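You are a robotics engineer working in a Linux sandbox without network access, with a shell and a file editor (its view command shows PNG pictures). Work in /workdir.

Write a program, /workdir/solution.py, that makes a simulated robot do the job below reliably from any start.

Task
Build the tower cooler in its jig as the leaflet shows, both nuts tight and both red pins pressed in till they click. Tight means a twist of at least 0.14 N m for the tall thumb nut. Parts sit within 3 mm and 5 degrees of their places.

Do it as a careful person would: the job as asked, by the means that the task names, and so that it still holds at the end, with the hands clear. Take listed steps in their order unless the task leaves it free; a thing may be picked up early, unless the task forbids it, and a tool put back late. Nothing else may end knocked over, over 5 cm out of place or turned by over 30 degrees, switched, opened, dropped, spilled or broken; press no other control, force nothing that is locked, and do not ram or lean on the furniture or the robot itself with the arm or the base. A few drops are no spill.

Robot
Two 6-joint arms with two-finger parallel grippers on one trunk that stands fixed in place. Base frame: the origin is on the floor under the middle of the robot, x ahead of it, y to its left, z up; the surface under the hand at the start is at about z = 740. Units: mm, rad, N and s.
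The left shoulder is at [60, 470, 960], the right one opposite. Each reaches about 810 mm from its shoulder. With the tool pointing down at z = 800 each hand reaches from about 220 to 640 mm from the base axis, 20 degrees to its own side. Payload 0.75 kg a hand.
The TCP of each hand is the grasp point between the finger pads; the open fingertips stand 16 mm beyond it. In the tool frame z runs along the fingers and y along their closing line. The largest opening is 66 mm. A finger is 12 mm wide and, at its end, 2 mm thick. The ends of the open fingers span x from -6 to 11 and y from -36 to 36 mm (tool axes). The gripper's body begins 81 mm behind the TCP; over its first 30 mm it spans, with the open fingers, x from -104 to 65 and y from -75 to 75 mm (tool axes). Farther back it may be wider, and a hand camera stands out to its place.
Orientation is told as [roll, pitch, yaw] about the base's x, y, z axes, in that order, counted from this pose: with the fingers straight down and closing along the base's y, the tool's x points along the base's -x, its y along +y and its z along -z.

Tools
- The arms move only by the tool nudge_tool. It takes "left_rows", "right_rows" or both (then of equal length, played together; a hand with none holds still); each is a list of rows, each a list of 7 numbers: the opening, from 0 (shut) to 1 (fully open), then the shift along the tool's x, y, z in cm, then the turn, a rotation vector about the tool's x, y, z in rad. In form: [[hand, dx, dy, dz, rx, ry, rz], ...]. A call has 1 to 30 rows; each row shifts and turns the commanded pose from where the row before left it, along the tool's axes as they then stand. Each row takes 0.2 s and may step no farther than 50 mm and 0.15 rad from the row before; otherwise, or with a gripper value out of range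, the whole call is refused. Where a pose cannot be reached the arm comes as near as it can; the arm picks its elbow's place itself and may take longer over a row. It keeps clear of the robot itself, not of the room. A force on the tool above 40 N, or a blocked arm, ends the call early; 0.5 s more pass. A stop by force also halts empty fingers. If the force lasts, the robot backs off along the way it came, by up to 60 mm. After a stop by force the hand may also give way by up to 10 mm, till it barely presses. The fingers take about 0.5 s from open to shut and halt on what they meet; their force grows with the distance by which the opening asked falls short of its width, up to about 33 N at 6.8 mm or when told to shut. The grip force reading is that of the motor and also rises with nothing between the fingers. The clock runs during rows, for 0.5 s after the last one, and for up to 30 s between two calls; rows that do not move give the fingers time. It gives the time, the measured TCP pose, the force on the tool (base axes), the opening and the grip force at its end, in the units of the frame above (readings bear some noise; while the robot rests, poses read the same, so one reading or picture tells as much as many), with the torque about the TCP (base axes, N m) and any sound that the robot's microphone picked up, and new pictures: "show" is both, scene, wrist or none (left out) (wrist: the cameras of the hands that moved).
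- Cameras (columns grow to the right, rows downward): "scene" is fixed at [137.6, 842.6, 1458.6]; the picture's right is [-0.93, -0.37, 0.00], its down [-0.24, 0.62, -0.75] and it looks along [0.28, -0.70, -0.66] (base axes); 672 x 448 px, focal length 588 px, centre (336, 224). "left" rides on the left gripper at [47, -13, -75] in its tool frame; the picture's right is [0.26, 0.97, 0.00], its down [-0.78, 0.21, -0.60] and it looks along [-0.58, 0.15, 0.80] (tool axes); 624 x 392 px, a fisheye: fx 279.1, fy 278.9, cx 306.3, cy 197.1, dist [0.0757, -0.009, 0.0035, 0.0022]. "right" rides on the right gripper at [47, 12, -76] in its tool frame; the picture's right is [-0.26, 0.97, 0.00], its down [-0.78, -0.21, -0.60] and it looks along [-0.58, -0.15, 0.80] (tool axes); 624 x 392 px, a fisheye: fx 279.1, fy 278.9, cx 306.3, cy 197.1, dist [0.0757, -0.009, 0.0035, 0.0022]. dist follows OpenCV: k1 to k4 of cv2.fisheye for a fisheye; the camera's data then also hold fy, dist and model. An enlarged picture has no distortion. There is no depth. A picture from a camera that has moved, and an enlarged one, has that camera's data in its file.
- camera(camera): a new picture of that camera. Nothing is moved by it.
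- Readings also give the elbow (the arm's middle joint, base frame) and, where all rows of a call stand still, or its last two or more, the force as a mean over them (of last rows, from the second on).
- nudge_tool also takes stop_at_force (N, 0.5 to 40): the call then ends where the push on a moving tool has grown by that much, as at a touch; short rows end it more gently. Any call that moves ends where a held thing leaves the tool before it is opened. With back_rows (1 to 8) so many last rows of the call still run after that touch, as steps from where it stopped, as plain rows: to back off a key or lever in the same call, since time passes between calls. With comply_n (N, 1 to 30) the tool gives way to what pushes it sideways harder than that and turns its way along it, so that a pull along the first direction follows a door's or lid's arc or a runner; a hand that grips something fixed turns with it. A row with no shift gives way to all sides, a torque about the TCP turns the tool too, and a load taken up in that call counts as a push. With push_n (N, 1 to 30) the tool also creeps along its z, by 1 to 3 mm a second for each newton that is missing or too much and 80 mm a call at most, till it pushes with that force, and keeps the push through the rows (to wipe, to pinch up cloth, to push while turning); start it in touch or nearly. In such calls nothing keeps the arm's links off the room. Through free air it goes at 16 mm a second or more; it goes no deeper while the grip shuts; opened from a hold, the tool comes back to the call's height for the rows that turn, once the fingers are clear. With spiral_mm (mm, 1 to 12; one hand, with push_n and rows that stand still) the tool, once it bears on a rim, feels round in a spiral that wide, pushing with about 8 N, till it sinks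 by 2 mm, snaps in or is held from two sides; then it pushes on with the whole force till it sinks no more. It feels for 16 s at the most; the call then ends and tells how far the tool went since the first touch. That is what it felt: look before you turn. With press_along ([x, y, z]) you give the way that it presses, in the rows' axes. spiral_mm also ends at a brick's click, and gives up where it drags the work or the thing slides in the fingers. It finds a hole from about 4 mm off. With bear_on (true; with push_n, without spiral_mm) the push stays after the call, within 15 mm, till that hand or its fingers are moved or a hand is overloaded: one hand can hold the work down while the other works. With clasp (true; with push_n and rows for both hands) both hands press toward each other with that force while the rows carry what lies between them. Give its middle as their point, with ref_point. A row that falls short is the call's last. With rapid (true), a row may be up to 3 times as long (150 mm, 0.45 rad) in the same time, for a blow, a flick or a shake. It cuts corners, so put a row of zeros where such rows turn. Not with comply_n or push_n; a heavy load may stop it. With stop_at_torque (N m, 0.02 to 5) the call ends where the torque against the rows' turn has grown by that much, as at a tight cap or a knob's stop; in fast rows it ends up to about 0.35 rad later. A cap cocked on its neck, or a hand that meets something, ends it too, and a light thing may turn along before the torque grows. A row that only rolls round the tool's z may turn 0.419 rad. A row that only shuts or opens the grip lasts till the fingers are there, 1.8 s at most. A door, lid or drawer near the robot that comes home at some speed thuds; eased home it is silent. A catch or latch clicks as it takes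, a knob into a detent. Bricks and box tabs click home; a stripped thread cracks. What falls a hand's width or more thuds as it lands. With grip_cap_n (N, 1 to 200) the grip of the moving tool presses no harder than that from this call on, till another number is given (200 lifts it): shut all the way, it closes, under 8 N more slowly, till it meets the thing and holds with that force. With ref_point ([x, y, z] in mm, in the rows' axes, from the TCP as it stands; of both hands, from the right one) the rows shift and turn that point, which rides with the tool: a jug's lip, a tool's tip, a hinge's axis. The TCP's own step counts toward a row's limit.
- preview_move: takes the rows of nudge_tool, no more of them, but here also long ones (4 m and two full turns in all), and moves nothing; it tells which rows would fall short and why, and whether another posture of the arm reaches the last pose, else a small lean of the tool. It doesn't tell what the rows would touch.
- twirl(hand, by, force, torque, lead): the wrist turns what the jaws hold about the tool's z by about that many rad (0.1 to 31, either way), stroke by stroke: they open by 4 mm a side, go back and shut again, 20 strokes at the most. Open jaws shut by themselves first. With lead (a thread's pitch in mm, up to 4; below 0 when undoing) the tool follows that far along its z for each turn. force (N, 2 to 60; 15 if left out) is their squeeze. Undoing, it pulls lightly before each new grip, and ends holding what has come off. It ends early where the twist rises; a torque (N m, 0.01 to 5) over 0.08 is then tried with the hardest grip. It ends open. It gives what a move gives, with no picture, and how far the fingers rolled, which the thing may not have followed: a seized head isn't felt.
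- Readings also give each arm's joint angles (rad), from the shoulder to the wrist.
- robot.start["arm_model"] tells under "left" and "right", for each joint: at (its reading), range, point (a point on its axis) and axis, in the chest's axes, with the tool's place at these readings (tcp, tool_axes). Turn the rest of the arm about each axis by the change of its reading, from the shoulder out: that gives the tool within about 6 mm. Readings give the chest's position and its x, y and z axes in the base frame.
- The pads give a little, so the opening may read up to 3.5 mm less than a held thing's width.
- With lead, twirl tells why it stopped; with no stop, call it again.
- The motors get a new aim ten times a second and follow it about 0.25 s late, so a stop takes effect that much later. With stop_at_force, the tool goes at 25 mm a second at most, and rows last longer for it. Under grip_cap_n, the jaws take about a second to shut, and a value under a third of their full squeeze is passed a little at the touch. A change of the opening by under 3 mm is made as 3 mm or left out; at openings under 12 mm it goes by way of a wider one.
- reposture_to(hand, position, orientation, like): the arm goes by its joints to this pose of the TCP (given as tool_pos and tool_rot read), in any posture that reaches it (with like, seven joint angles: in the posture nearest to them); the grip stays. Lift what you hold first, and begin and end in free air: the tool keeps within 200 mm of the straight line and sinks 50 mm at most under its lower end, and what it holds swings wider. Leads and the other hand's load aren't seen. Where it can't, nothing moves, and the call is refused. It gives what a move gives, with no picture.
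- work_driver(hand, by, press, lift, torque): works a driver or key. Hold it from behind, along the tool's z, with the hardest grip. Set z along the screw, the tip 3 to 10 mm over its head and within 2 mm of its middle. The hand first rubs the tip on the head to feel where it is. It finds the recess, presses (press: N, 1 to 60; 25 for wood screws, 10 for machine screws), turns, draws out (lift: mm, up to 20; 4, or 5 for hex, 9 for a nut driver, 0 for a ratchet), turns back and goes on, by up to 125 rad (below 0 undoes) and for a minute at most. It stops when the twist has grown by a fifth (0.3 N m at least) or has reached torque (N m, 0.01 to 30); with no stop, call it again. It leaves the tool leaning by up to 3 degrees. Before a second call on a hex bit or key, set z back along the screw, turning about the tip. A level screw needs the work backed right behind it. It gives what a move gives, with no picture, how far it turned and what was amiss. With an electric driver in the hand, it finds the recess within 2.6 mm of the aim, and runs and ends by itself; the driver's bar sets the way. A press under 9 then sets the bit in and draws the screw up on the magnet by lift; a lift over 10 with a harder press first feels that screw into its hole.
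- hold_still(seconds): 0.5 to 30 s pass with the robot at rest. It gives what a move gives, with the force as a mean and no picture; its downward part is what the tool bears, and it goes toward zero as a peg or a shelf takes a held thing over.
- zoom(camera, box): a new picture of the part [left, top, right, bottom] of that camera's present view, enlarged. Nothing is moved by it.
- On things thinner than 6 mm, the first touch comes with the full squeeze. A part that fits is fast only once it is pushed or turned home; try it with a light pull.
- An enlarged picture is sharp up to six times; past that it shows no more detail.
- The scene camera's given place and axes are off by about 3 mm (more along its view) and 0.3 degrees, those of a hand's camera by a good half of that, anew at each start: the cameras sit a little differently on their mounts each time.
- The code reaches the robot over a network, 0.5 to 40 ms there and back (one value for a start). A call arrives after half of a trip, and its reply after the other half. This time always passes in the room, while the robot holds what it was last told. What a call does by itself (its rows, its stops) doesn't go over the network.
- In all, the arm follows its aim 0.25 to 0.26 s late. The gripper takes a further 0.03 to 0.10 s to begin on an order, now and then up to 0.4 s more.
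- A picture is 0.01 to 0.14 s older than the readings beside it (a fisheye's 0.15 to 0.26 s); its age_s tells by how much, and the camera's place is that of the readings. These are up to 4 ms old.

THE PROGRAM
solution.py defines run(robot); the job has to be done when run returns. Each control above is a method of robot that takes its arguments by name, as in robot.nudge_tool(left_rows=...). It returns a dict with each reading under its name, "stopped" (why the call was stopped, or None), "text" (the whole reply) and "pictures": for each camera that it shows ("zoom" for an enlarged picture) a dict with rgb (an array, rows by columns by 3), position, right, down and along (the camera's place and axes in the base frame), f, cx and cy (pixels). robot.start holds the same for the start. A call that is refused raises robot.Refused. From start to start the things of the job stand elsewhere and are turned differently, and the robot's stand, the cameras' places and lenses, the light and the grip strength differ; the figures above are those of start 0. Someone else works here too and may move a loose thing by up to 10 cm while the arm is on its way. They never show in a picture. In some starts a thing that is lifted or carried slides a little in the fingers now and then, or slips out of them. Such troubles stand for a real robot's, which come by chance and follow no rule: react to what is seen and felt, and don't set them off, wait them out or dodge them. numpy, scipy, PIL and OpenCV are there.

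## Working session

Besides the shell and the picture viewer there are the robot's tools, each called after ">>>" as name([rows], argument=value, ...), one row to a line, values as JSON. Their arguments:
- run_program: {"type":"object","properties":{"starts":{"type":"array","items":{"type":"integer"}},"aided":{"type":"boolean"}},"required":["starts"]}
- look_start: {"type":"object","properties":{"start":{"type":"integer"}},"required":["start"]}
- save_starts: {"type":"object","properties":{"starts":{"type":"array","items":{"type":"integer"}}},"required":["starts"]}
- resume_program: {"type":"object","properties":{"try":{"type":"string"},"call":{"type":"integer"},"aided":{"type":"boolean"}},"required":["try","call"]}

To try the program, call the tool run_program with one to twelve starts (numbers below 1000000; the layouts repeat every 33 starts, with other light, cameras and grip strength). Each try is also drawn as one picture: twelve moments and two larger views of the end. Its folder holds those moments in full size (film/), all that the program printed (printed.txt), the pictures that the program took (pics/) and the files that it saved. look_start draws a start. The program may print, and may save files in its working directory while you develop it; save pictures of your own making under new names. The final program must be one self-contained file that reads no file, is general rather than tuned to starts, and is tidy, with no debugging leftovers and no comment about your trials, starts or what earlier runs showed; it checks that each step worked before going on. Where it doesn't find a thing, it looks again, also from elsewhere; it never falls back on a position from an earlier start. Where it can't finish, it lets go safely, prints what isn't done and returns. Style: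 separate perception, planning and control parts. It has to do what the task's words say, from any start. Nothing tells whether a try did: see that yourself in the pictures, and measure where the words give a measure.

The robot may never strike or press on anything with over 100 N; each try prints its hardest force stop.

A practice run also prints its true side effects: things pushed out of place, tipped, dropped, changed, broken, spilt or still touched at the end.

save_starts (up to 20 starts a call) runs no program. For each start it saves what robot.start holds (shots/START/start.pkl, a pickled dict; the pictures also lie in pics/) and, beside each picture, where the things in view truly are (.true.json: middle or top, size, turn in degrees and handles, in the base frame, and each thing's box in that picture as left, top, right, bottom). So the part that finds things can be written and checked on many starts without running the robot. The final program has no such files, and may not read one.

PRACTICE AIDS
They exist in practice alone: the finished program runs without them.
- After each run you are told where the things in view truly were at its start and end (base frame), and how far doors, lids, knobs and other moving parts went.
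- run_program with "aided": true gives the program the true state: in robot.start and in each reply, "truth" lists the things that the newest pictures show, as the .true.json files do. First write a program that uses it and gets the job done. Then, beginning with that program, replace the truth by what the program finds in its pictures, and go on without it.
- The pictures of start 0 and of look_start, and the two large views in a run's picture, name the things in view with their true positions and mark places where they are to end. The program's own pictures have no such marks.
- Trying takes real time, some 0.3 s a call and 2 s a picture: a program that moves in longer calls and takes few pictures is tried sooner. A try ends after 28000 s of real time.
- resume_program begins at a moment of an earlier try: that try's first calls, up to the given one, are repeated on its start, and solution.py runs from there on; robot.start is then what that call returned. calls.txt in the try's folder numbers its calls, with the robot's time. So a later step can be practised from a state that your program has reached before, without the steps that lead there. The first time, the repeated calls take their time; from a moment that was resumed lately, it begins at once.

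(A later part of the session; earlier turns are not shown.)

```bash
cd /workdir; cat src/g_arm.py; cat src/i_handle.py
```

```text
# =====================================================================================
# Control: moving one arm and taking its pictures
# =====================================================================================

class Arm:
    """Drives one hand by rows.

    A soft joint trails its command by an amount that hangs on the way it last moved, its
    `heading`. That amount is added to every command; `trim` learns what the model lacks."""

    STIFFNESS = np.array([100.0, 550, 450, 25, 70, 25])
    LEARNING = np.array([0.55, 0.35, 0.45, 0.5, 0.45, 0.5])

    def __init__(self, robot, world, hand):
        self.robot, self.world, self.hand, self.chain, self.name = robot, world, hand, hand.chain, hand.name
        self.opening, self.reply = FULL_OPENING, robot.start
        self.goal = self.turning_point = self.command = hand.reading
        self.heading, self.trim = np.ones(6), np.zeros((2, 6))
        self.parked, self.gripped, self.clicks = False, None, 0

    def take(self, reply):
        self.reply = reply
        self.clicks += any(sound in str(reply.get("heard")) for sound in ("snap", "click"))
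        for hand in self.world.hands:
            hand.read(reply)
        self.world.moved(self.hand, self.hand.reading)
        return reply

    def holds(self):
        """Whether the shut fingers still stand as far apart as when they gripped."""
        return self.opening == 0 and self.gripped is not None and self.hand.width > max(self.gripped - 2.5, 1.5)

    def band(self, reading):
        """How far the command has to lead each joint to move it back, and to move it ahead."""
        _, T, axes, points = self.chain.links(reading)
        weight = 1.6 + (points[2] - points[1] + T[:3, 3] - points[3]) @ np.cross(axes[1], UP) / 208
        return self.trim + rad([[-0.12, -weight, -0.6, -0.1, -0.2, -0.15],
                                [0.12, -0.12 * weight, -0.1, 0.1, 0.12, 0.15]])

    def trailing(self, reading):
        back, ahead = self.band(reading)
        return np.where(self.heading > 0, ahead, back)

    def command_for(self, reading):
        """The command that brings the joints on from the last goal to these readings."""
        travel = (reading - self.turning_point) * self.heading
        self.heading = np.where(travel < -rad(0.06), -self.heading, self.heading)
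        self.turning_point = np.where((travel > 0) | (travel < -rad(0.06)), reading, self.turning_point)
        self.trim *= np.exp(-np.abs(reading - self.goal) * (3, 0.7, 1.5, 3, 3, 3))
        self.goal = reading
        return reading + self.trailing(reading)

    def reposture(self, reading):
        """Go by the joints to these readings; that also makes the commanded pose known again."""
        command = self.command_for(reading)
        T = self.chain.pose(command)
        turn = Rotation.from_matrix(T[:3, :3] @ POINTING_DOWN).as_euler("xyz")
        self.take(self.robot.reposture_to(hand=self.name, position=T[:3, 3].tolist(), orientation=turn.tolist(),
                                          like=np.insert(command, 2, 0).tolist()))
        self.command = command

    def rows_to(self, commands):
        """Rows through the commands, split where a step would be too long."""
        rows, aim = [], self.chain.pose(self.command)
        for self.command in commands:
            start, end = aim, self.chain.pose(self.command)
            change = gap(start, end)
            longest = 0.148 if np.abs(change[:5]).max() > 1e-9 else 0.4
            parts = int(max(norm(change[:3]) / 49, norm(change[3:]) / longest)) + 1
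            for part in range(1, parts + 1):
                row, aim = gap(aim, start @ step(change * part / parts)), start @ step(change * part / parts)
                rows.append([self.opening / FULL_OPENING, *(row[:3] / 10).tolist(), *row[3:].tolist()])
        return rows

    def play(self, rows, **options):
        """Play the rows. A stop that the options do not ask for, a pose out of reach or a lost load is a mishap."""
        load = self.hand.load if self.holds() else None
        for first in range(0, len(rows), 30):
            reply = self.take(self.robot.nudge_tool(**{self.name + "_rows": rows[first:first + 30]}, **options))
            debug_arm(self)
            stop = reply["stopped"] or ("out of reach" if "out of reach" in reply["text"] else "")
            if stop:
                self.trim[:] = 0
                self.reposture(self.hand.reading)
            if load and (not self.holds() or "left the tool" in stop):
                self.gripped = None
                raise Mishap(f"the {load.kind} slipped out of the {self.name} hand")
            if stop and not ("stop_at_torque" in options and ("torque" in stop or "left the tool" in stop)):
                raise Mishap(f"the {self.name} arm was stopped: {stop}")
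        return reply

    def send(self, commands):
        return self.play(self.rows_to(commands))

    def follow(self, path, speed=200.0, rest=0):
        """Move along true joint angles at this speed (mm/s), more slowly near both ends."""
        self.parked = False
        path = np.array([self.goal] + [q - self.hand.error() for q in path])
        tools = [self.chain.pose(q) for q in path]
        steps = [gap(A, B) for A, B in zip(tools, tools[1:])]
        run = np.r_[0, np.cumsum([max(norm(s[:3]), 300 * norm(s[3:])) + 1e-6 for s in steps])]
        pace = np.minimum(0.2 * speed, 14 + 0.6 * np.minimum(run, run[-1] - run))
        time = np.r_[0, np.cumsum(np.diff(run) * 2 / (pace[1:] + pace[:-1]))]
        marks = np.linspace(0, time[-1], int(time[-1] + 0.8) + 1 + (time[-1] < 0.2))[1:]
        commands = [self.command_for(np.array([np.interp(mark, time, joint) for joint in path.T])) for mark in marks]
        return self.send(commands + commands[-1:] * rest)

    def planned(self):
        """The true joint angles that the arm was last sent to."""
        return self.goal + self.hand.error()

    def line(self, T, speed=100.0, rest=0):
        return self.follow(straight(self.chain, self.chain.pose(self.planned()), T), speed, rest)

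    def travel(self, room, q, rest=1):
        opening = self.hand.width if self.hand.load else max(self.opening, self.hand.width)
        return self.follow(route(room, self.hand, self.planned(), q, opening), 200.0, rest)

    def force(self):
        return np.array(self.reply[self.name + "_force"])

    def ease(self, T, learn=True):
        """One short step to T, making up for part of what the last one fell short by; gives the upward force."""
        if learn:
            self.trim[(self.heading > 0).astype(int), np.arange(6)] += self.LEARNING * (self.goal - self.hand.reading)
        self.send([self.command_for(self.chain.joints(T) - self.hand.error())])
        debug("  eased", self.hand.where()[:3, 3] - T[:3, 3], self.force()[2])
        return self.force()[2]

    def give(self, T, force):
        """How far the joints give way when the tool at T pushes with this force (base axes)."""
        return self.chain.slopes(self.chain.joints(T))[:3].T @ (force @ T[:3, :3]) / 1000 / self.STIFFNESS

    def press(self, poses, forces):
        """Go through poses that the tool is about at, and push with these forces."""
        commands = []
        for T, force in zip(poses, forces):
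            self.goal = self.turning_point = self.chain.joints(T) - self.hand.error()
            commands.append(self.goal + self.trailing(self.goal) + self.give(T, force))
        return self.send(commands)

    def wipe(self, start, pull, push):
        """Keep pushing down with this force while the tool is shifted against friction."""
        tools = [shift(*(pull * part)) @ start for part in np.linspace(0, 1, int(norm(pull) / 7) + 3)]
        force = push * (0.1 * unit(pull) - UP)
        self.goal = self.turning_point = self.chain.joints(start) - self.hand.error()
        self.send([self.command_for(self.chain.joints(T) - self.hand.error()) + self.give(T, force) for T in tools])

    def set_opening(self, opening, rows=1):
        self.opening, self.gripped = float(np.clip(opening, 0, FULL_OPENING)), None
        self.send([self.command] * rows)
        self.gripped = self.hand.width

    def poise(self, T):
        """Tell each joint the middle of its friction at T, where rolling and gripping do not make it creep."""
        self.goal = self.turning_point = self.chain.joints(T) - self.hand.error()
        self.trim[:] = 0
        self.poised, self.drift = self.goal + self.band(self.goal).mean(0), np.zeros(6)

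    def centre(self, T):
        """While poised, let the joints with little friction make up for part of the miss; gives that miss."""
        now, light = self.hand.where(), [0, 2, 3, 4]
        miss = carry(inv(now), carry(T, (0, 0, FINGER_TIP))) - (0, 0, FINGER_TIP)
        slopes = (adjoint(shift(z=-FINGER_TIP)) @ self.chain.slopes(self.hand.joints()))[:3, light]
        self.drift[light] = np.clip(self.drift[light] + 0.4 * np.linalg.pinv(slopes) @ miss, -rad(2), rad(2))
        debug("  centre", miss, np.degrees(self.drift), np.degrees(self.hand.reading - self.command))
        return norm(miss)

    def roll(self, opening, angle, sink=0.0, **options):
        """While poised, set the opening, let the joints sink by so much and roll to this angle; gives the reply."""
        aim = self.poised + self.drift + (0, 0, 0, 0, 0, self.chain.side * angle)
        start = np.r_[aim[:5], self.command[5]]
        rows = self.rows_to([start]) if opening <= self.opening and (start != self.command).any() else []
        if opening != self.opening:
            self.opening = opening
            rows += self.rows_to([self.command])
        self.goal = self.turning_point = np.r_[self.goal[:5], aim[5]]
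        parts = int(abs(aim[5] - start[5]) / 0.22) + 1 if options else 1
        way = np.linspace(start, aim, parts + 1) + sink
        return self.play(rows + self.rows_to(way if np.any(sink) else way[1:]), **options)

    def twist(self):
        """The torque against a clockwise roll."""
        return -float(np.array(self.reply[self.name + "_torque"]) @ read_pose(self.reply, self.name)[:3, 2])

    def look(self, point, radius):
        """An enlarged picture of what lies within the radius of the point."""
        hand, lens = self.hand, self.hand.lens
        seen = carry(inv(hand.where() @ hand.mount.T), point)
        depth = max(seen[2], 0.4 * norm(seen))
        half = float(np.clip(radius * norm(seen) / depth ** 2, 0.17, 0.9))
        rays = np.clip(seen[:2] / depth, half - 2, 2 - half) + half * np.array([[-1, 0], [1, 0], [0, -0.3], [0, 0.3]])
        K = np.array([[lens["f"], 0, lens["cx"]], [0, lens["fy"], lens["cy"]], [0, 0, 1.0]])
        uv = cv2.fisheye.distortPoints(rays[None], K, np.array(lens["dist"], float))[0]
        height, width = lens["rgb"].shape[:2]
        top = float(np.clip(uv[2, 1], 0, height - 12))
        box = [max(uv[0, 0], 0.0), top, min(uv[1, 0], width), np.clip(uv[3, 1], top + 12, height)]
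        picture = self.robot.zoom(camera=self.name, box=[float(v) for v in box])["pictures"]["zoom"]
        view = View(picture, None)
        view.hand, view.reading = hand, self.chain.joints(camera_pose(picture) @ inv(hand.given_mount))
        view.screens = [(shape, inv(hand.mount.T) @ T, 2.0) for shape, T in fingers_at(hand.width)]
        hand.reading = view.reading
        self.world.aim_view(view)
        return view


# =====================================================================================
# Control: taking, moving and seating parts
# =====================================================================================

class Misplaced(Mishap):
    """A thing is not where it was thought to be."""

    def __init__(self, thing, news="is not where it was"):
        super().__init__(f"the {thing.kind} {news}")
        self.thing = thing


class Handler:
    """Does single moves with the parts, each measured from close by."""

    def __init__(self, scout, planner, tower):
        self.scout, self.planner, self.tower, self.world, self.jig = scout, planner, tower, scout.world, tower.jig

    def see_closely(self, arm, thing):
        """Measure a thing anew from where the hand is; gives how well it matches."""
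        radius = max(thing.shape.radius + 22, 60 * (thing.parent is self.jig))
        world, view = self.world, arm.look(thing.middle(), radius)
        if thing.parent is self.jig:
            self.tower.see(view, thing)
        elif thing.parent:
            world.observe(view, thing.parent)
        before = thing.where()  # dev
        kind, fit = thing.kind, world.match(view, thing) if thing.parent else match_lying(world, view, thing)
        if thing.parent is None and kind.round and Finder(world, view).reconsider(thing, fit):
            raise Mishap(f"the {kind} lies otherwise than it seemed")
        if fit.score >= 0.35:
            world.accept(view, thing, fit)
        debug("pick fit", thing.kind, round(fit.score, 2), fit.samples, show(gap(before, thing.where())))
        debug_view(world, view, "pick")
        if fit.score < 0.35 and thing not in self.tower.parts.values():
            raise Misplaced(thing)
        if kind in PLATES:
            sort_plates(world, [Finder(world, view)])
            if thing.kind is not kind:
                raise Mishap(f"what looked like the {kind} is the {thing.kind}")
        return fit.score

    def rise_clear(self, arm, least=20):
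        """Go straight up till the hand and its load are free of all things."""
        room, chain, T = Room(self.world, floor=TABLE - 20), arm.chain, arm.chain.pose(arm.planned())
        rise = next((height for height in range(least, 130, 5) if room.clearance(
            chain, chain.joints(shift(z=height) @ T), arm.hand.width, 8, arm.hand.load) > 7), least + 40)
        arm.line(shift(z=rise) @ T, 60)

    def pick(self, arm, thing, grip):
        world, hand, chain = self.world, arm.hand, arm.chain
        room, T = Room(world, [thing]), thing.where() @ grip.T
        before = chain.joints(T @ shift(z=-Planner.BACK_OFF))
        roomy = (g for g in (8, 6.5) if room.clearance(chain, chain.joints(T), grip.width + 2 * g) > 3)
        gap_mm = next(roomy, Planner.PICK_GAP)
        opening = min(grip.width + 2 * gap_mm, FULL_OPENING)
        wide_view = grip.width < 20 and thing.parent is None and room.clearance(chain, before, FULL_OPENING) > 7
        arm.opening = FULL_OPENING if wide_view else opening
        arm.travel(Room(world), before)
        self.see_closely(arm, thing)
        T, arm.opening = thing.where() @ grip.T, opening
        hand.shunned.append(T)
        arm.line(T @ shift(z=-28))
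        free = min(arm.ease(T @ shift(z=-20)), 4)
        for back in (12, 5, 0, 0, 0, 0):
            if arm.ease(T @ shift(z=-back)) > free + 4.5:
                arm.ease(hand.where(), False)
                break
            if not back and norm((hand.where() - T)[:2, 3]) < 1.5:
                break
        if gap(T, hand.where())[2] < -7:
            arm.line(T @ shift(z=-Planner.BACK_OFF))
            if thing.parent:
                raise Mishap(f"the hand met something on its way to the {thing.kind}")
            raise Misplaced(thing)
        hand.shunned.pop()
        slid = gap(T, hand.where()) * (1, 0, 1, 0, 1, 0)
        arm.set_opening(0)
        debug("gripped", hand.width, arm.reply[arm.name + "_grasp_force"], show(gap(T, hand.where())))
        if not -min(5, grip.width / 3) < hand.width - grip.width < 3:
            arm.set_opening(max(opening, hand.width + 8))
            arm.line(T @ shift(z=-Planner.BACK_OFF))
            raise Misplaced(thing)
        thing.T = inv(grip.T @ step(slid))
        world.put(thing, thing.T, play_in_grip(thing, (1.5, 0.8, 1.5), (1.5, 3, 2)), hand)
        self.rise_clear(arm)

    def hold_for(self, holds):
        """The best of the part's poses for the grip that it is held in, or None."""
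        index = holds.cheapest()
        return index and holds.parts[index[0], index[2]]

    def release(self, arm):
        arm.set_opening(arm.hand.width + 2 * Planner.RELEASE_GAP + 2)

    def lay_down(self, arm, thing, *choices):
        """Put the held part on the table or into the rack, at the best pose of the first list that has one in reach."""
        world, hand, room = self.world, arm.hand, Room(self.world)
        see_load(world, arm.look(thing.middle(), thing.shape.radius + 20), thing)
        holds = (self.planner.laying(room, hand, thing.kind, poses, present_grip(hand)) for poses in choices if poses)
        W = next((W for W in map(self.hold_for, holds) if W is not None), None)
        if W is None:
            raise Mishap(f"the {thing.kind} cannot be put down as it is held")
        rack = world.all(RACK)[0]
        slot = inv(rack.T) @ W
        racked = thing.kind is PIPE and norm(slot[:2, 3]) < max(RACK_PLACES) + 1
        arm.travel(room, arm.chain.joints(shift(z=45 if racked else 25) @ W @ inv(thing.T)))
        if racked:
            world.observe(arm.look(rack.middle(), 90), rack)
            W = rack.T @ slot
        T = W @ inv(thing.T)
        free = [arm.ease(shift(z=height) @ T) for height in ((40, 35, 28, 21, 14) if racked else (15,))][0]
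        for height in (7, 1, -3, -6):
            if arm.ease(shift(z=height) @ T, height > 0) > free + 2:
                break
        W = shift(*(thing.where() - W)[:2, 3]) @ W
        self.release(arm)
        world.put(thing, *((slot, 4 * PIPE_IN_SLOT, rack) if racked else (W, on_table(W, 2, 3))))
        arm.line(shift(z=30) @ hand.where(), 80, rest=1)

    def put_aside(self, arm):
        """Lay the load down near by: in one of its rests if the grip allows, else as it is held."""
        planner, room, thing = self.planner, Room(self.world), arm.hand.load
        rests = planner.resting_poses(room, thing, thing.middle())
        self.lay_down(arm, thing, rests, planner.leaving_poses(room, thing))

    def touch(self, hand, thing, T):
        """Bring the nearly shut fingertips down on the thing; T is the tool's pose as the thing is thought to lie."""
        arm, on_thing = self.scout.call(hand), inv(thing.where()) @ T
        arm.opening = 30.0
        arm.travel(Room(self.world), arm.chain.joints(shift(z=30) @ T))
        self.see_closely(arm, thing)
        T, arm.opening = pose(T[:3, :3], (thing.where() @ on_thing)[:3, 3]), POKING_OPENING
        free = np.median([arm.ease(shift(z=height) @ T, height < 14) for height in (20, 14, 9, 5)])
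        for height in (2, -1, -4, -7):
            if arm.ease(shift(z=height) @ T, height > 0) > free + 2.5:
                break
        return arm, T

    def drag(self, thing, hand, T, pull):
        """Draw a thing that no grip reaches nearer, with the fingertips on its top."""
        debug("DRAG", thing.kind, thing.middle(), hand.name, pull, np.degrees(lean_of(T)))
        arm, T = self.touch(hand, thing, T)
        T[2, 3] = hand.where()[2, 3]
        arm.wipe(T, pull, 14)
        debug("wiped", (hand.where() - T)[:3, 3], arm.force())
        self.world.put(thing, shift(*(hand.where() - T)[:2, 3]) @ thing.T, on_table(thing.T, 5, 10))
        arm.reposture(hand.reading)
        arm.line(shift(z=35) @ hand.where(), 60)
        self.scout.find_again(thing)

    def poke(self, seat, pushes):
        """Push the seat's part down with the fingertips, harder each time, till it clicks."""
        thing, room = self.tower.parts[seat], Room(self.world, [self.tower.parts[seat]])
        spot = thing.top_spots()[:1]
        pokes = [(*best_poke(room, hand, spot, (30 * UP, -4 * UP), 36), hand) for hand in self.world.hands]
        _, T, hand = min(pokes, key=lambda poke: poke[0] + 0.3 * self.scout.arm_of(poke[2]).parked)
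        if T is None:
            raise Mishap(f"the {thing.kind} cannot be pushed down")
        debug("poke", hand.name, np.degrees(lean_of(T)))
        arm, T = self.touch(hand, thing, T)
        aim, drift = T[:2, 3].copy(), np.zeros(2)
        for push in pushes:
            if not arm.clicks and norm(drift) < 4:
                T[:3, 3] = *(T[:2, 3] - drift), hand.where()[2, 3]
                arm.press([T] * 3, [-push * UP] * 3)
                drift = hand.where()[:2, 3] - aim
                debug("pushed", push, hand.where()[:3, 3] - thing.top_spots()[0], arm.force(), arm.clicks, drift)
        arm.line(shift(z=35) @ T, 60)
        arm.set_opening(30)

    def line_up(self, arm, thing, seat):
        """Bring the held part over its seat and measure both; gives the twin of the seat's pose that it faces."""
        world, hand, chain = self.world, arm.hand, arm.chain
        W = self.hold_for(self.planner.seating(Room(world), hand, seat, self.jig.T @ seat.T, present_grip(hand)))
        if W is None:
            if not thing.kind.round:
                hand.shunned += [self.jig.T @ seat.T @ twin @ inv(thing.T) for twin in thing.kind.twins]
            raise Mishap(f"the {thing.kind} cannot be seated as it is held")
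        target = inv(self.jig.T) @ W
        T = self.jig.T @ shift(seat.aside, 0, seat.entry + 28) @ target @ inv(thing.T)
        if thing.kind in PLATES:
            beside = shift(*(-40 * unit(T[:3, 0] * (1, 1, 0)))) @ T
            T = beside if np.isfinite(chain.strain(beside)) else T
        arm.travel(Room(world), chain.joints(T))
        self.measure(arm, thing, seat)
        return target

    def measure(self, arm, thing, seat):
        """Measure the held part and the tower in one picture; gives how far the seat's mouth is off its place."""
        seat_middle = carry(self.jig.T @ seat.T, (0, 0, seat.entry / 2))
        view = arm.look((thing.middle() + seat_middle) / 2, max(thing.shape.radius + 15, 60))
        see_load(self.world, view, thing)
        self.tower.see(view)
        bias = self.tower.bias(view, seat)
        debug_view(self.world, view, "over")
        return bias

    def insert(self, arm, thing, seat, target, wider):
        """Lower the held part into its seat till it meets something or may be let go; gives whether it is in."""
        def tool(height, x=0.0, y=0.0, yaw=0.0):
            return self.jig.T @ shift(x, y, height) @ target @ pose(rot_z(yaw)) @ inv(thing.T)

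        def offset():
            debug("  at", (inv(self.jig.T) @ thing.where() - target)[:3, 3], np.degrees(gap(self.jig.T @ target, thing.where())[3:]), arm.force(), arm.hand.width)
            return (inv(self.jig.T) @ thing.where() - target)[:3, 3]

        def rub(height, size, push):
            turn = np.linspace(0, 4 * np.pi, 13)
            ways = np.c_[np.cos(turn), np.sin(turn), rad(0.5) * np.sin(1.5 * turn)]
            ways *= size * np.abs(np.sin(turn / 4))[:, None] ** 0.5
            arm.press([tool(height, *way) for way in ways], [np.r_[0.2 * way[:2], -push] for way in ways])
            debug("rubbed", size)

        chain, room, free = arm.chain, Room(self.world), []
        lowest = next((h for h in np.arange(0, seat.short, 2.0)
                       if room.clearance(chain, chain.joints(tool(h)), arm.hand.width + 8, 3) > 1.5), seat.short)
        arm.line(tool(seat.entry + 23), 80)
        for aim in seat.entry + np.array([17, 12, 8, 5, 4, 3.2, 2.4, 1.6]):
            free.append(arm.ease(tool(aim)))
            now = offset()
            if free[-1] > 8 and now[2] > aim + 4:
                return False
            if len(free) == 2:
                target = shift(*self.measure(arm, thing, seat)) @ target
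            if len(free) > 3 and (norm(now[:2]) < 0.9 or now[2] < seat.entry + 1.2):
                break
        now, free, rubs, push = now[2], np.median(free), 0, 0.0
        while aim > -9 and now > lowest + (2.2 if push > 2.5 else 1 if lowest else -5):
            aim -= min(4.5 if now > seat.entry - 6 or now < 16 else 8, max(now - lowest, 3))
            push = arm.ease(tool(aim), push < 1.5) - free
            now = before = offset()[2]
            if push > 3 and now > lowest + 2.2 or now - aim > 12:
                if rubs < 2:
                    rubs += 1
                    rub(now, 1 + rubs + wider, 2 + rubs)
                    now, push = offset()[2], arm.force()[2] - free
                    aim = now - max(push, 1.5)
                if now > before - 1 and rubs == 2:
                    break
        if not -3.5 < now - lowest < min(3.5, 0.55 * seat.entry):
            return False
        if thing.kind.round:
            self.measure(arm, thing, seat)
        return norm(offset()[:2]) < 4.5

    def seat_part(self, arm, thing, seat):
        def tool(height, aside=0.0):
            return self.jig.T @ shift(aside, 0, height) @ target @ inv(thing.T)

        target = self.line_up(arm, thing, seat)
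        for wider in (0, 0.5, 1):
            if not all(arm.chain.reaches(tool(height)) for height in (seat.short, seat.entry + 17)):
                break
            if self.insert(arm, thing, seat, target, wider):
                self.release(arm)
                self.tower.enter(seat, thing, target)
                arm.line(shift(z=35) @ arm.hand.where(), 80, rest=1)
                return
            arm.line(tool(seat.entry + 30, seat.aside), 60)
        arm.hand.shunned.append(tool(0))
        raise Mishap(f"the {thing.kind} would not go into its seat")

    def views_of(self, thing, aslant):
        """Yield views of a thing in the jig: from where the hand is (unless aslant), then from elsewhere."""
        def dislike(way):
            return slant(way, aslant or rad(30)) + 12 * self.world.hidden(thing, middle + 200 * way)

        arm, other = sorted(self.scout.arms, key=lambda arm: arm.parked)
        middle, radius, earlier = thing.middle(), max(thing.shape.radius + 20, 70), [arm.hand.where()]
        seen = carry(inv(arm.hand.where() @ arm.hand.mount.T), middle)
        if not aslant and norm(seen) < min(260, 1.6 * seen[2]):
            yield arm.look(middle, radius)
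        for hand in (arm.hand, arm.hand, other.hand, other.hand):
            view = self.scout.visit(hand, middle, 200, radius + 20, earlier, dislike)
            earlier.append(hand.where())
            if view:
                yield view

    def inspect(self, seat, height=0.0, aslant=0.0):
        """Whether the seat's part is this high over its home; to count as elsewhere, it has to show there twice."""
        tower, thing, sightings = self.tower, self.tower.parts[seat], []
        for view in self.views_of(thing, aslant):
            if tower.locate(view, seat, height):
                if tower.sits(seat, height) or any(norm(gap(T, thing.T)[:3]) < 3 for T in sightings):
                    return tower.sits(seat, height)
                sightings.append(thing.T)
        if not sightings:
            raise Misplaced(tower.parts.pop(seat))
        thing.T = sightings[-1]
        return False
```

```bash
cd /workdir; cat src/k_job.py; cat /tmp/d4.py; cat /tmp/d3.py; cat dev/x_run1.py; cat dev/x_dbg.py
```

```text
# =====================================================================================
# The job, step by step
# =====================================================================================

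class Job:
    """Takes the leaflet's steps one after the other."""

    def __init__(self, robot):
        self.robot, self.world, self.to_do, self.done = robot, World(robot.start), leaflet_steps(), []
        self.arms = [Arm(robot, self.world, hand) for hand in self.world.hands]
        self.scout = Scout(self.world, self.arms)
        self.planner = Planner(self.world, self.scout.table)
        self.tower = self.handler = self.seat = self.trouble = None

    def mishaps(self):
        """What is worth another try; that includes a picture which leaves a fit without an answer."""
        return Mishap, self.robot.Refused, ArithmeticError, ValueError, cv2.error

    def persist(self, action, *args, tries=10):
        """Do the action; after a mishap, find out how things stand and do it again."""
        self.trouble = None
        for _ in range(tries):
            try:
                if self.trouble:
                    self.recover()
                return action(*args)
            except self.mishaps() as trouble:
                print(f"{trouble}; trying again")
                debug("TROUBLE", repr(trouble), "" if isinstance(trouble, Mishap) else traceback.format_exc())
                self.trouble = trouble
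        raise Stuck(str(self.trouble))

    def recover(self):
        """Free the hands, and find what has gone astray."""
        astray = [self.trouble.thing] if isinstance(self.trouble, Misplaced) else []
        for arm in self.arms:
            astray += self.free(arm)
        for thing in astray:
            self.scout.find_again(thing)

    def free(self, arm):
        """Lift the hand clear and put its load down; gives a list of what it has lost."""
        if arm.parked or self.handler is None:
            return []
        arm.reposture(arm.hand.reading)
        lost = self.account_for(arm.hand.load) if arm.hand.load and not arm.holds() else []
        self.handler.rise_clear(arm, max(20, int(TABLE + 110 - arm.hand.where()[2, 3])))
        if arm.hand.load:
            self.handler.put_aside(arm)
        return lost

    def account_for(self, thing):
        """A part that has slipped is looked for in its seat if it was over it; else it is astray."""
        seat, T = self.seat or self.to_do[0], inv(self.tower.jig.T) @ thing.where()
        target = min(seat.T @ seat.kind.twins, key=lambda twin: norm(gap(twin, T)[3:]))
        if thing.kind is seat.kind and norm((T - target)[:2, 3]) < 4:
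            self.tower.enter(seat, thing, target)
            return []
        self.world.forget(thing)
        return [thing]

    def loose(self, kind):
        """The parts of the kind that are still to be built in; one that is stuck in the jig comes first."""
        things = [thing for thing in self.world.all(kind) if thing not in self.tower.parts.values()]
        return [thing for thing in things if thing.parent is self.tower.jig] or things

    def relay(self, thing, move):
        debug("MOVE", thing.kind, thing.middle(), move.hand.name, "relay", round(move.cost, 1), move.target[:3, 3], "lean", np.degrees(lean_of(thing.where() @ move.grip.T)).round(), np.degrees(lean_of(move.grip.T)).round())
        arm = self.scout.call(move.hand)
        self.handler.pick(arm, thing, move.grip)
        self.handler.lay_down(arm, thing, [move.target])

    def clear_around(self, thing):
        """Carry off one of the loose parts next to the thing; gives whether there was a way to."""
        seats = {seat.kind: seat for seat in self.to_do}
        for other in neighbours(self.world, thing, 40):
            move = other.kind in seats and self.planner.moves(other, seats[other.kind])[1]()
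            if move and norm(move.target[:2, 3] - thing.middle()[:2]) > 170:
                self.relay(other, move)
                return True
        return False

    def bring_nearer(self, thing, move):
        """Carry the thing by the move or, without one, drag it or make room for that; gives whether there was a way."""
        if move:
            self.relay(thing, move)
            return True
        plan = self.planner.drag(thing)
        if plan is None and self.clear_around(thing):
            return True
        plan = plan or self.planner.drag(thing, True)
        if plan:
            self.handler.drag(thing, *plan)
        return plan is not None

    def make_way(self):
        """Move the parts that the growing tower would shut in to where they can be reached."""
        planner, jig, left = self.planner, self.tower.jig, []
        for index, seat in enumerate(self.to_do):
            tower = [carry(jig.T @ other.home, other.kind.shape.cloud) for other in self.to_do[:index]]
            for _ in range(10 * (self.to_do[index - 1].kind is not seat.kind)):
                near = [thing for thing in self.loose(seat.kind)
                        if thing not in left and norm(thing.middle() - jig.middle()) < 260]
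                thing = next((thing for thing in near if planner.shut_in(thing, tower)), None)
                if thing is None:
                    break
                debug("RESCUE", thing.kind, thing.middle())
                if not self.bring_nearer(thing, planner.moves(thing, seat, tower)[1]()):
                    left.append(thing)

    def fetch(self, seat):
        """Get a part for the seat into a grip in which it can be seated."""
        for _ in range(12):
            if not self.scout.seek(seat.kind, sum(other.kind is seat.kind for other in self.tower.parts) + 1):
                raise Stuck(f"no {seat.kind} was found")
            things = self.loose(seat.kind)
            thing, move, direct = self.planner.choose(things, seat)
            if move and direct:
                debug("MOVE", thing.kind, thing.middle(), move.hand.name, "direct", round(move.cost, 1), "lean", np.degrees(lean_of(thing.where() @ move.grip.T)).round(), np.degrees(lean_of(move.grip.T)).round())
                arm = self.scout.call(move.hand)
                self.handler.pick(arm, thing, move.grip)
                return arm, thing
            if not any(self.bring_nearer(other, move) for other in ([thing] if move else things)):
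                break
        raise Misplaced(things[0], "seems to be out of reach")

    def fit_part(self, seat):
        """Seat the part unless it is there, check it, and fasten it if it is a nut or a pin."""
        handler, tower, self.seat = self.handler, self.tower, seat
        if seat not in tower.parts:
            handler.seat_part(*self.fetch(seat), seat)
        sits = handler.inspect(seat, seat.travel)
        if not sits and not seat.travel and tower.in_line(seat):
            handler.poke(seat, (4, 7))
            sits = handler.inspect(seat)
        if not sits and not (seat.travel and tower.in_line(seat)):
            tower.parts.pop(seat)
            raise Mishap(f"the {seat.kind} does not sit in its place")
        if seat.travel:
            (screw_down if seat.kind is NUT else press_home)(handler, seat)
        tower.settle(seat)

    def take_step(self, seat):
        """Fit a part, after checking the loose ones that it will shut in, and after a mishap the last one too."""
        if seat not in self.tower.parts:
            for other in self.done:
                if not other.travel and (seat.covers(other) or self.trouble and other is self.done[-1]):
                    self.fit_part(other)
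        self.fit_part(seat)

    def prepare(self):
        """Calibrate the hands, find all things, and move those that the tower would shut in."""
        self.persist(self.scout.survey, tries=4)
        self.tower = Tower(self.world)
        self.handler = Handler(self.scout, self.planner, self.tower)
        self.persist(self.make_way)

    def advance(self):
        """Take the next step."""
        for arm in self.arms:
            arm.clicks = 0
        self.persist(self.take_step, self.to_do[0])
        self.done.append(self.to_do.pop(0))

    def withdraw(self):
        """Put down what is still held, and take both hands away."""
        for arm, again in itertools.product(self.arms, range(3)):
            try:
                if again or self.to_do:
                    self.free(arm)
                self.scout.park(arm)
            except self.mishaps() as trouble:
                print(trouble)


def run(robot):
    job = Job(robot)
    try:
        job.prepare()
        while job.to_do:
            job.advance()
    except Exception as trouble:
        print(f"Giving up: {trouble}")
    job.withdraw()
    print("Not done: " + ", ".join(seat.kind.name for seat in job.to_do) if job.to_do else "The cooler is built.")
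exec(open('/workdir/dev/lib.py').read())
import re
for f in sorted(glob.glob('/workdir/runs/03[568]_start*/log.txt')):
    d=os.path.dirname(f); out=[]; step_=0
    for l in open(f):
        if 'CHECKPOINT' in l: step_=int(l.split()[3])
        if 'nut height' in l:
            call=int(l[1:].split()[0]); g=glob.glob(d+'/raw/%04d_seated*.pkl'%call)
            if not g: continue
            v=load_raw(g[0]); J=[T for k,T,p in v.things if k is JIG][0]
            home=shift(-STUD if step_==5 else STUD,0,27)
            others=[(k.shape,T,-.3) for k,T,p in v.things if k is not NUT]
            fits=[fit_edges(v,NUT.shape,J@shift(z=h)@home,spread((.3,.3,1),.4),others,6) for h in np.arange(0,8,1.5)]
            b=max(fits,key=lambda f:f.score); off=gap(J@home,b.T)
            out.append('%d: old %.1f new %.1f (%.1f %.1f) s%.2f [%s]'%(step_,float(l.split()[-1]),off[2],off[0],off[1],b.score,' '.join('%.0f'%(100*f.score) for f in fits)))
    print(os.path.basename(d),' | '.join(out))
exec(open('/workdir/dev/lib.py').read())
job=load_ck('/workdir/runs/038_start181/ck_06.pkl')
world=job.world; jig=job.tower.jig; seat=job.to_do[0]; foot=(jig.T@seat.home)[:3,3]; print(foot)
room=Room(world,[],spare=0); hand=world.hands[0]; ch=hand.chain
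res=[]
for height in (29.5,31):
  for reach in (580,587,593,597):
    for side in rad(np.arange(0,360,4)):
        axes=np.array([pose(rot_z(side)@rot_y(l)@POINTING_DOWN,foot+height*UP) for l in rad(np.arange(50))])@shift(z=4-FINGER_TIP)
        w=np.flatnonzero(ch.span(axes)<reach)
        if not len(w): continue
        tools=axes[w[0]]@ROLLS; q=ch.joints(tools)
        ok=np.isfinite(ch.strain(tools))&(np.abs(tools[:,2,1])<np.sin(rad(14)))
        c=np.array([room.clearance(ch,qq,NUT_HEAD+5,6) if o else -9 for o,qq in zip(ok,q)])
        for n in (4,6):
            m=np.array([c[np.arange(i,i+n)%72].min() for i in range(72)])
            for half in (0,1):
                idx=[i for i in range(72) if (tools[(i+n//2)%72][2,0]>0)==half]
                i=max(idx,key=lambda i:m[i])
                res.append((n,half,height,reach,round(m[i],1),round(np.degrees(side)),w[0],np.degrees(np.arcsin(tools[[i,(i+n-1)%72],2,1])).round(),np.degrees(q[i,5]).round()))
import itertools
for key,g in itertools.groupby(sorted(res,key=lambda r:r[:4]),key=lambda r:r[:4]):
    g=sorted(g,key=lambda r:-r[4]); print(key,[r[4:] for r in g[:2]])
def run(robot):
    robot=Spy(robot); job,fresh=begin(robot)
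    try:
        if fresh:
            job.prepare()
            for h in job.world.hands: debug(h.name,np.degrees(h.offset.value),show(gap(h.given_mount,h.mount.T)))
        while job.to_do:
            checkpoint(job)
            job.advance()
            peek(job,'done',job.tower.jig.T[:3,3]+(0,0,70),110)
        checkpoint(job)
    except Exception as e:
        debug(traceback.format_exc()); print(repr(e), 'at step', 19-len(job.to_do))
    try: job.withdraw()
    except Exception as e: debug(traceback.format_exc()); print(repr(e))
    finish()
import pickle, time, os, sys, traceback
np.set_printoptions(precision=2,suppress=True,linewidth=200)
_LOG=[None]; _ST=dict(calls=0,t=0.0,views=0,job=None,t0=time.time())
def debug(*a):
    if _LOG[0] is None: _LOG[0]=open('log.txt','w',buffering=1)
    print('[%d %.0f]'%(_ST['calls'],_ST['t']),*a,file=_LOG[0])
def show(d): return np.r_[d[:3],np.degrees(d[3:])].round(1)
def debug_view(world,v,tag):
    im=(255*(v.rgb/255.)**.7).astype('u1'); shown=[]
    for t in world.things:
        if t.kind is LEAFLET or (isinstance(t.parent,Hand) and t.parent is not v.hand): continue
        T=world.expect(v,t)[0]
        m=carry(T,t.shape.middle)
        if m[2]<0 or np.abs(v.pixels(m)-312).max()>312+t.shape.radius*v.f/max(m[2],20): continue
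        shown.append((t.kind.name,T,'held' if t.parent is v.hand else t.parent and t.parent.kind.name))
        P,uv,n=edge_samples(v,t.shape,T,world.in_front(v,t.shape,T,(t,)),count=500,pitch=5)
        for x,y in uv.round().astype(int): im[y:y+2,x:x+1]=(0,255,0) if t.parent is v.hand else (255,0,255)
    cv2.putText(im,'%d %s'%(_ST['calls'],tag),(4,16),0,.6,(255,255,0),2)
    os.makedirs('ov',exist_ok=True); _ST['views']+=1
    cv2.imwrite('ov/%04d_%s%d.jpg'%(_ST['calls'],tag,_ST['views']%10),im[...,::-1],[1,92])
    os.makedirs('raw',exist_ok=True)
    pickle.dump(dict(jpg=cv2.imencode('.jpg',v.rgb[...,::-1],[1,95])[1],f=v.f,centre=v.centre,at=v.at,things=shown,screens=[T for _,T,_ in v.screens],hand=v.hand.name,mount=v.hand.mount.T),open('raw/%04d_%s%d.pkl'%(_ST['calls'],tag,_ST['views']%10),'wb'))
class Spy:
    def __init__(self,robot): self.r=robot; self.start=robot.start; self.Refused=robot.Refused
    def __getattr__(self,name):
        def call(**k):
            out=getattr(self.r,name)(**k); _ST['calls']+=1; _ST['t']=out.get('t',_ST['t']); _ST['last']=out
            extra={a:b for a,b in out.items() if not a.startswith(('left_','right_','chest')) and a not in('t','text','pictures','truth','stopped') and 'joints allow' not in a and 'times; it' not in a and 'so far' not in a}
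            if extra: debug('EXTRA',name,extra)
            if out.get('stopped'): debug('STOPPED',name,out['stopped'])
            return out
        return call
_KINDS={k.name:k for k in FIXTURES+PARTS}
class _P(pickle.Pickler):
    def persistent_id(self,o):
        if isinstance(o,Spy): return ('robot',)
        if isinstance(o,Kind): return ('kind',o.name)
        if isinstance(o,type) and o.__name__ in globals() and globals()[o.__name__] is o and o.__module__==Kind.__module__: return ('class',o.__name__)
        for k in _KINDS.values():
            if o is k.shape: return ('shape',k.name)
    def reducer_override(self,o):
        c=type(o)
        if not isinstance(o,type) and c.__module__==Kind.__module__ and c is not Kind and hasattr(o,'__dict__') and not callable(o):
            return object.__new__,(c,),o.__dict__
        return NotImplemented
def save_state(job,name):
    for a in job.arms: a.reply={k:v for k,v in a.reply.items() if k not in('pictures','truth','arm_model')}
    job.trouble=None
    with open(name,'wb') as f: _P(f).dump((job,_ST['calls']))
def load_state(name,robot):
    class U(pickle.Unpickler):
        def persistent_load(self,p): return robot if p[0]=='robot' else _KINDS[p[1]] if p[0]=='kind' else _KINDS[p[1]].shape if p[0]=='shape' else globals()[p[1]]
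    job,_ST['calls']=U(open(name,'rb')).load()
    for h in job.world.hands: h.chain.offset=h.offset
    return job
def checkpoint(job):
    n=19-len(job.to_do); save_state(job,'ck_%02d.pkl'%n); debug('CHECKPOINT',n,'call',_ST['calls'],'cpu %.0f'%time.process_time(),'wall %.0f'%(time.time()-_ST['t0']))

_ARM=[]
def debug_arm(a):
    _ARM.append((_ST['calls'],a.name,a.command.copy(),a.goal.copy(),a.hand.reading.copy(),a.heading.copy(),a.trailing(a.goal),a.reply[a.name+'_force'],a.reply[a.name+'_torque'],a.hand.load and a.hand.load.kind.name))
def upgrade(job):
    new=leaflet_steps(); n=19-len(job.to_do)
    job.tower.parts={next(q for q in new if q.kind is s.kind and norm((q.home-s.home)[:3,3])<2):t for s,t in job.tower.parts.items()}
    job.to_do,job.done,job.seat,job.trouble=new[n:],new[:n],None,None
    for t in job.world.things: t.__dict__.setdefault('tints',[]); t.__dict__.setdefault('thread',None); t.__dict__.setdefault('pegs',[])
    for a in job.arms: a.clicks=0
    job.scout.riddles=[]
def begin(robot):
    """A fresh job, or the one named in resume.txt when the robot's clock has run."""
    if robot.start.get('t',0)>1:
        job=load_state(open('/workdir/resume.txt').read().strip(),robot); debug('RESUMED',len(job.to_do)); upgrade(job)
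        for a in job.arms: a.reply=dict(a.reply,**robot.start)
        if not hasattr(job,'scene_lens'): job.scene_lens=pickle.load(open('/workdir/shots/%s/start.pkl'%open('/workdir/resume.txt').read().split('start')[1].split('/')[0],'rb'))['pictures']['scene']
        return job,False
    job=Job(robot); job.scene_lens={k:v for k,v in robot.start['pictures']['scene'].items() if k!='rgb'}
    return job,True
def finish():
    pickle.dump(_ARM,open('arm.pkl','wb'))

def peek(job,tag,point,radius=60):
    import json
    lens=job.scene_lens
    C=camera_pose(lens); m=carry(inv(C),point); uv=m[:2]/m[2]*lens['f']+(lens['cx'],lens['cy']); h=radius*lens['f']/m[2]
    im=job.robot.zoom(camera='scene',box=[float(v) for v in (uv[0]-h,uv[1]-h,uv[0]+h,uv[1]+h)])['pictures']['zoom']['rgb']
    im=(255*(im/255.)**.8).astype('u1'); cv2.putText(im,'%d %s'%(_ST['calls'],tag),(4,16),0,.6,(255,255,0),2)
    os.makedirs('ov',exist_ok=True); cv2.imwrite('ov/%04d_peek.jpg'%_ST['calls'],im[...,::-1],[1,92])
```

```bash
cd /workdir; cat src/e_world.py; sed -n 95,173p src/d_edges.py
```

```text
# =====================================================================================
# Perception: a Kalman filter over the arms' errors and the things' poses
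# =====================================================================================

class Angles:
    """Errors of the six joints' readings."""

    def __init__(self):
        self.value = np.zeros(6)

    def correct(self, change):
        self.value = self.value + change


class Frame:
    """A pose that the filter corrects."""

    def __init__(self, T):
        self.T = T

    def correct(self, change):
        self.T = self.T @ step(change)


class Thing(Frame):
    """Its pose is told in the base frame, or in that of its parent: a hand or a fixture."""

    def __init__(self, kind, T):
        super().__init__(T)
        self.kind, self.parent, self.home, self.thread = kind, None, None, None
        self.tints, self.pegs = [], []

    @property
    def shape(self):
        return self.kind.shape

    def where(self):
        return self.T if self.parent is None else self.parent.where() @ self.T

    def middle(self):
        return carry(self.where(), self.shape.middle)

    def top_spots(self):
        """Points on its upper side where a fingertip can bear on it."""
        cloud, middle = carry(self.where(), self.shape.cloud), self.middle()
        along = self.where()[:3, np.ptp(self.shape.corners, axis=0).argmax()] * (1, 1, 0)
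        sides = (0, -0.4, 0.4) if self.kind in PLATES else (0,)
        spots = [middle + along * side * self.shape.radius for side in sides]
        if self.kind is PIPE:
            spots = carry(self.where(), [(0, 0, 3), (0, LEG, 45), (0, -LEG, 45)])
        return [np.r_[spot[:2], height_near(cloud, spot, 6)] for spot in spots]


class Hand:
    """What is known of one hand: its readings, their errors, its camera's mount and its load."""

    OFFSET = np.diag(rad([0.7, 0.5, 0.5, 3.0, 3.0, 3.0]) ** 2)
    SLOP = np.diag(rad([0.06, 0.06, 0.08, 0.25, 0.25, 0.25]) ** 2)
    MOUNT = spread(1.5, 0.2)

    def __init__(self, name, start):
        self.name, self.lens = name, start["pictures"][name]
        self.given_mount = inv(read_pose(start, name)) @ camera_pose(self.lens)
        self.offset, self.slop, self.mount = Angles(), Angles(), Frame(self.given_mount)
        self.chain = Chain(name, self.offset)
        self.read(start)
        self.slop_at, self.load, self.shunned = self.reading, None, []

    def read(self, reply):
        self.reading = self.chain.joints(read_pose(reply, self.name))
        self.width = reply[self.name + "_width"]

    def error(self):
        return self.offset.value + self.slop.value

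    def joints(self):
        return self.reading + self.error()

    def where(self):
        return self.chain.pose(self.joints())


def on_table(T, shift_mm, turn_deg, loose=0.15):
    """The covariance of a thing at T that may slide and turn on the table."""
    axes = np.kron(np.eye(2), T[:3, :3].T)
    return axes @ np.diag(np.r_[shift_mm, shift_mm, loose, rad([loose, loose, turn_deg])] ** 2) @ axes.T


class World:
    """All that is known of the scene, with one covariance for all of it."""

    MISFIT = spread(0.2, 0.2)

    def __init__(self, start):
        self.unknowns, self.P, self.things = [], np.zeros((0, 0)), []
        self.hands = [Hand(name, start) for name in ("left", "right")]
        for hand in self.hands:
            self.distrust(hand)

    def distrust(self, hand):
        """Forget all that has been learnt about the hand's errors."""
        hand.offset.value, hand.slop.value, hand.mount.T = np.zeros(6), np.zeros(6), hand.given_mount
        for unknown, doubt in ((hand.offset, hand.OFFSET), (hand.slop, hand.SLOP), (hand.mount, hand.MOUNT)):
            self.renew(unknown, doubt)

    def renew(self, unknown, doubt):
        """Forget what ties the unknown to all others, and give it this covariance."""
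        if unknown not in self.unknowns:
            unknown.slot = slice(len(self.P), len(self.P) + 6)
            self.unknowns.append(unknown)
            self.P = np.pad(self.P, (0, 6))
        self.P[unknown.slot] = self.P[:, unknown.slot] = 0
        self.loosen(unknown, doubt)

    def loosen(self, unknown, doubt):
        self.P[unknown.slot, unknown.slot] += doubt

    def put(self, thing, T, doubt, parent=None):
        if thing not in self.things:
            self.things.append(thing)
        for hand in self.hands:
            hand.load = thing if hand is parent else None if hand.load is thing else hand.load
        thing.T, thing.parent = T, parent
        self.renew(thing, doubt)
        return thing

    def forget(self, thing):
        self.put(thing, thing.where(), np.zeros((6, 6)))
        self.things.remove(thing)

    def all(self, kind):
        return [thing for thing in self.things if thing.kind is kind]

    def missing(self, kinds=PARTS):
        return [kind for kind in kinds if len(self.all(kind)) < kind.count]

    def moved(self, hand, reading):
        """The part of a hand's error that hangs on its posture fades as the arm moves."""
        keep = np.exp(-np.abs(reading - hand.slop_at).max() / 0.8)
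        slot, hand.slop_at = hand.slop.slot, reading
        hand.slop.value = hand.slop.value * keep
        self.P[slot] *= keep
        self.P[:, slot] *= keep
        self.loosen(hand.slop, (1 - keep ** 2) * hand.SLOP)

    def update(self, model, seen, gain, misfit):
        """Take in a pose. `model` gives its expected value and slopes; `gain` is what it tells."""
        total = np.zeros(len(self.P))
        for _ in range(3):
            expected, H = model()
            S = H @ self.P @ H.T + misfit
            K = np.linalg.solve(S, H @ self.P).T
            change = K @ (gap(expected, seen) + H @ total) - total
            for unknown in self.unknowns:
                if change[unknown.slot].any():
                    unknown.correct(change[unknown.slot])
            total += change
        self.P -= K @ (S - np.linalg.inv(gain + np.linalg.inv(S))) @ K.T
        self.P = (self.P + self.P.T) / 2

    def aim_view(self, view):
        """Bring the view's camera pose up to date."""
        self.moved(view.hand, view.reading)
        view.at = view.hand.chain.pose(view.reading + view.hand.error()) @ view.hand.mount.T

    def camera_slopes(self, view, T, held=False):
        hand, H = view.hand, np.zeros((6, len(self.P)))
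        H[:, hand.mount.slot] = -adjoint(inv(T))
        if not held:
            slopes = hand.chain.slopes(view.reading + hand.error())
            H[:, hand.offset.slot] = H[:, hand.slop.slot] = -adjoint(inv(hand.mount.T @ T)) @ slopes
        return H

    def expect(self, view, thing):
        """The thing's pose in the view's axes, and its slopes over the unknowns."""
        self.aim_view(view)
        held = thing.parent is view.hand
        T = inv(view.hand.mount.T) @ thing.T if held else inv(view.at) @ thing.where()
        H = self.camera_slopes(view, T, held)
        H[:, thing.slot] = np.eye(6)
        if isinstance(thing.parent, Thing):
            H[:, thing.parent.slot] = adjoint(inv(thing.T))
        return T, H

    def camera_doubt(self, view, T):
        """What the hand's errors alone add to the covariance of a pose T in the view's axes."""
        H = self.camera_slopes(view, T)
        return H @ self.P @ H.T + self.MISFIT

    def in_front(self, view, shape, T, apart=()):
        """The things that may hide part of the shape, in the view's axes."""
        middle, found = carry(T, shape.middle), []
        for thing in self.things:
            if thing in apart or (isinstance(thing.parent, Hand) and thing.parent is not view.hand):
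                continue
            U = inv(view.hand.mount.T) @ thing.T if thing.parent is view.hand else inv(view.at) @ thing.where()
            other = carry(U, thing.shape.middle)
            along = np.clip(other @ middle / (middle @ middle), 0, 1)
            if norm(other - along * middle) < thing.shape.radius + along * shape.radius:
                found.append((thing.shape, U, 0.5 if thing.parent is view.hand else -0.3))
        return found

    def hidden(self, thing, eye):
        """How much of the thing the others hide from the eye."""
        points = carry(thing.where(), thing.shape.cloud[::len(thing.shape.cloud) // 60 + 1])
        backs = [(other.shape, inv(other.where())) for other in self.things if other is not thing]
        return np.any([shape.hides(carry(back, eye), carry(back, points)) for shape, back in backs], axis=0).mean()

    def match(self, view, thing, shape=None, apart=(), play=0.0, **where):
        """Fit the thing to the view within what the filter and some more play allow; nothing is taken in."""
        shape = shape or thing.shape
        T, H = self.expect(view, thing)
        others = self.in_front(view, shape, T, (thing, *apart))
        return seek(view, shape, T, H @ self.P @ H.T + self.MISFIT + play, others, **where)

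    def match_widely(self, view, thing, play, changes, good):
        """Unless the thing matches well as expected, try it changed in these ways; it gets the play if that helps."""
        fit, T = self.match(view, thing), self.expect(view, thing)[0]
        if fit.score < good:
            fits = [self.match(view, thing, play=play, start=T @ change, most=28) for change in changes]
            other = max(fits, key=lambda other: other.score)
            if other.score > fit.score + 0.07:
                debug("widely", round(fit.score, 2), round(other.score, 2))
                self.loosen(thing, play)
                return other
        return fit

    def accept(self, view, thing, fit):
        """Take in a fit. The size of a small round thing tells little about how far away it is."""
        depth = np.r_[inv(fit.T)[:3, 3], 0, 0, 0] * 0.2 / thing.shape.radius * thing.kind.round
        self.update(lambda: self.expect(view, thing), fit.T, fit.info, self.MISFIT + np.outer(depth, depth))

    def observe(self, view, thing, least=0.35, **how):
        """Fit the thing, and take the fit in if it matches well enough."""
        fit = self.match(view, thing, **how)
        if fit.score >= least:
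            self.accept(view, thing, fit)
        return fit
    strength = np.take_along_axis(strength, best, 1) ** 2
    return np.take_along_axis(place, best, 1), strength / (strength + 0.02 ** 2)


def edge_slopes(view, T, points, normals):
    """How far each sample moves across its edge for a small step of the shape."""
    seen = carry(T, points)
    g = np.c_[normals, -(normals * seen[:, :2]).sum(1) / seen[:, 2]] * view.f / seen[:, 2:] @ T[:3, :3]
    return np.c_[g, np.cross(points, g)]


class Fit:
    """A fitted pose in the camera's axes, what the picture tells of it, and how well it matches."""

    def __init__(self, T, info=None, score=0.0, samples=0):
        self.T, self.score, self.samples = T, score, samples
        self.info = np.zeros((6, 6)) if info is None else info


def fit_edges(view, shape, T, doubt, others=(), reach=8, prior=None):
    """Move the shape from T, within the covariance `doubt`, till its outline lies on the picture's edges."""
    prior = T if prior is None else prior
    pull = np.linalg.inv(doubt)
    for window in [r for r in (24, 12, 6) if r < 1.5 * reach] + [3]:
        points, uv, normals = edge_samples(view, shape, T, others)
        if len(points) < 12:
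            return Fit(T)
        place, strength = edge_peaks(view, uv, normals, window + 1)
        for sigma in window * np.array([0.6, 0.45, 0.33, 0.25, 0.25]):
            moved = ((view.pixels(carry(T, points)) - uv) * normals).sum(1)
            miss = place - moved[:, None]
            weight = strength * np.exp(-0.5 * (miss / sigma) ** 2)
            share = weight / (weight.sum(1, keepdims=True) + 0.15)
            J = edge_slopes(view, T, points, normals)
            trust = min(1.0, 60 / len(points)) / max(sigma, 0.75) ** 2
            info = J.T @ (J * share.sum(1)[:, None]) * trust
            push = J.T @ (share * miss).sum(1) * trust
            T = T @ step(np.linalg.solve(info + pull, push - pull @ gap(prior, T)))
    return Fit(T, info, float((strength * np.exp(-0.5 * (miss / 1.1) ** 2)).max(1).mean()), len(points))


def bins_of(normals):
    return np.round(np.arctan2(normals[:, 1], normals[:, 0]) * View.BINS / np.pi).astype(int) % View.BINS


class Slider:
    """Slides samples over coarse maps, by up to `reach` pixels."""

    def __init__(self, maps, scale, reach):
        self.scale, self.reach = scale, int(np.ceil(reach / scale))
        wide = np.pad(maps, ((0, 0), *[(2 * self.reach + 1,) * 2] * 2))
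        self.windows = np.lib.stride_tricks.sliding_window_view(wide, (2 * self.reach + 1,) * 2, (1, 2))

    def best(self, uv, layers):
        """The best shift of the samples, each on its layer of the maps, and its score."""
        xy = np.round((uv + 0.5) / self.scale - 0.5).astype(int) + self.reach + 1
        xy = np.clip(xy, 0, np.array(self.windows.shape[2:0:-1]) - 1)
        total = self.windows[layers, xy[:, 1], xy[:, 0]].sum(0)
        row, col = divmod(int(total.argmax()), len(total))
        return np.array([col - self.reach, row - self.reach]) * self.scale, float(total[row, col]) / len(uv)


def slide_match(view, uv, normals, reach, scale):
    return Slider(view.edge_maps(scale), scale, reach).best(uv, bins_of(normals))


def seek(view, shape, T, doubt, others=(), start=None, most=200):
    """Find the shape within the covariance about T: coarsely first, up to `most` pixels from the start."""
    start = T if start is None else start
    points, uv, normals = edge_samples(view, shape, start, others, 200)
    if len(points) < 12:
        return Fit(T)
    J = edge_slopes(view, start, points, normals)
    reach = min(3 * np.sqrt(np.percentile(np.einsum("ij,jk,ik->i", J, doubt, J), 90)), most)
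    if reach > 8:
        slide, _ = slide_match(view, uv, normals, reach, 2 if reach < 30 else 4)
        weight = 20 / len(points)
        start = start @ step(np.linalg.solve(weight * J.T @ J + np.linalg.inv(doubt), weight * J.T @ (normals @ slide)))
    return fit_edges(view, shape, start, doubt, others, min(reach, 12), T)
```

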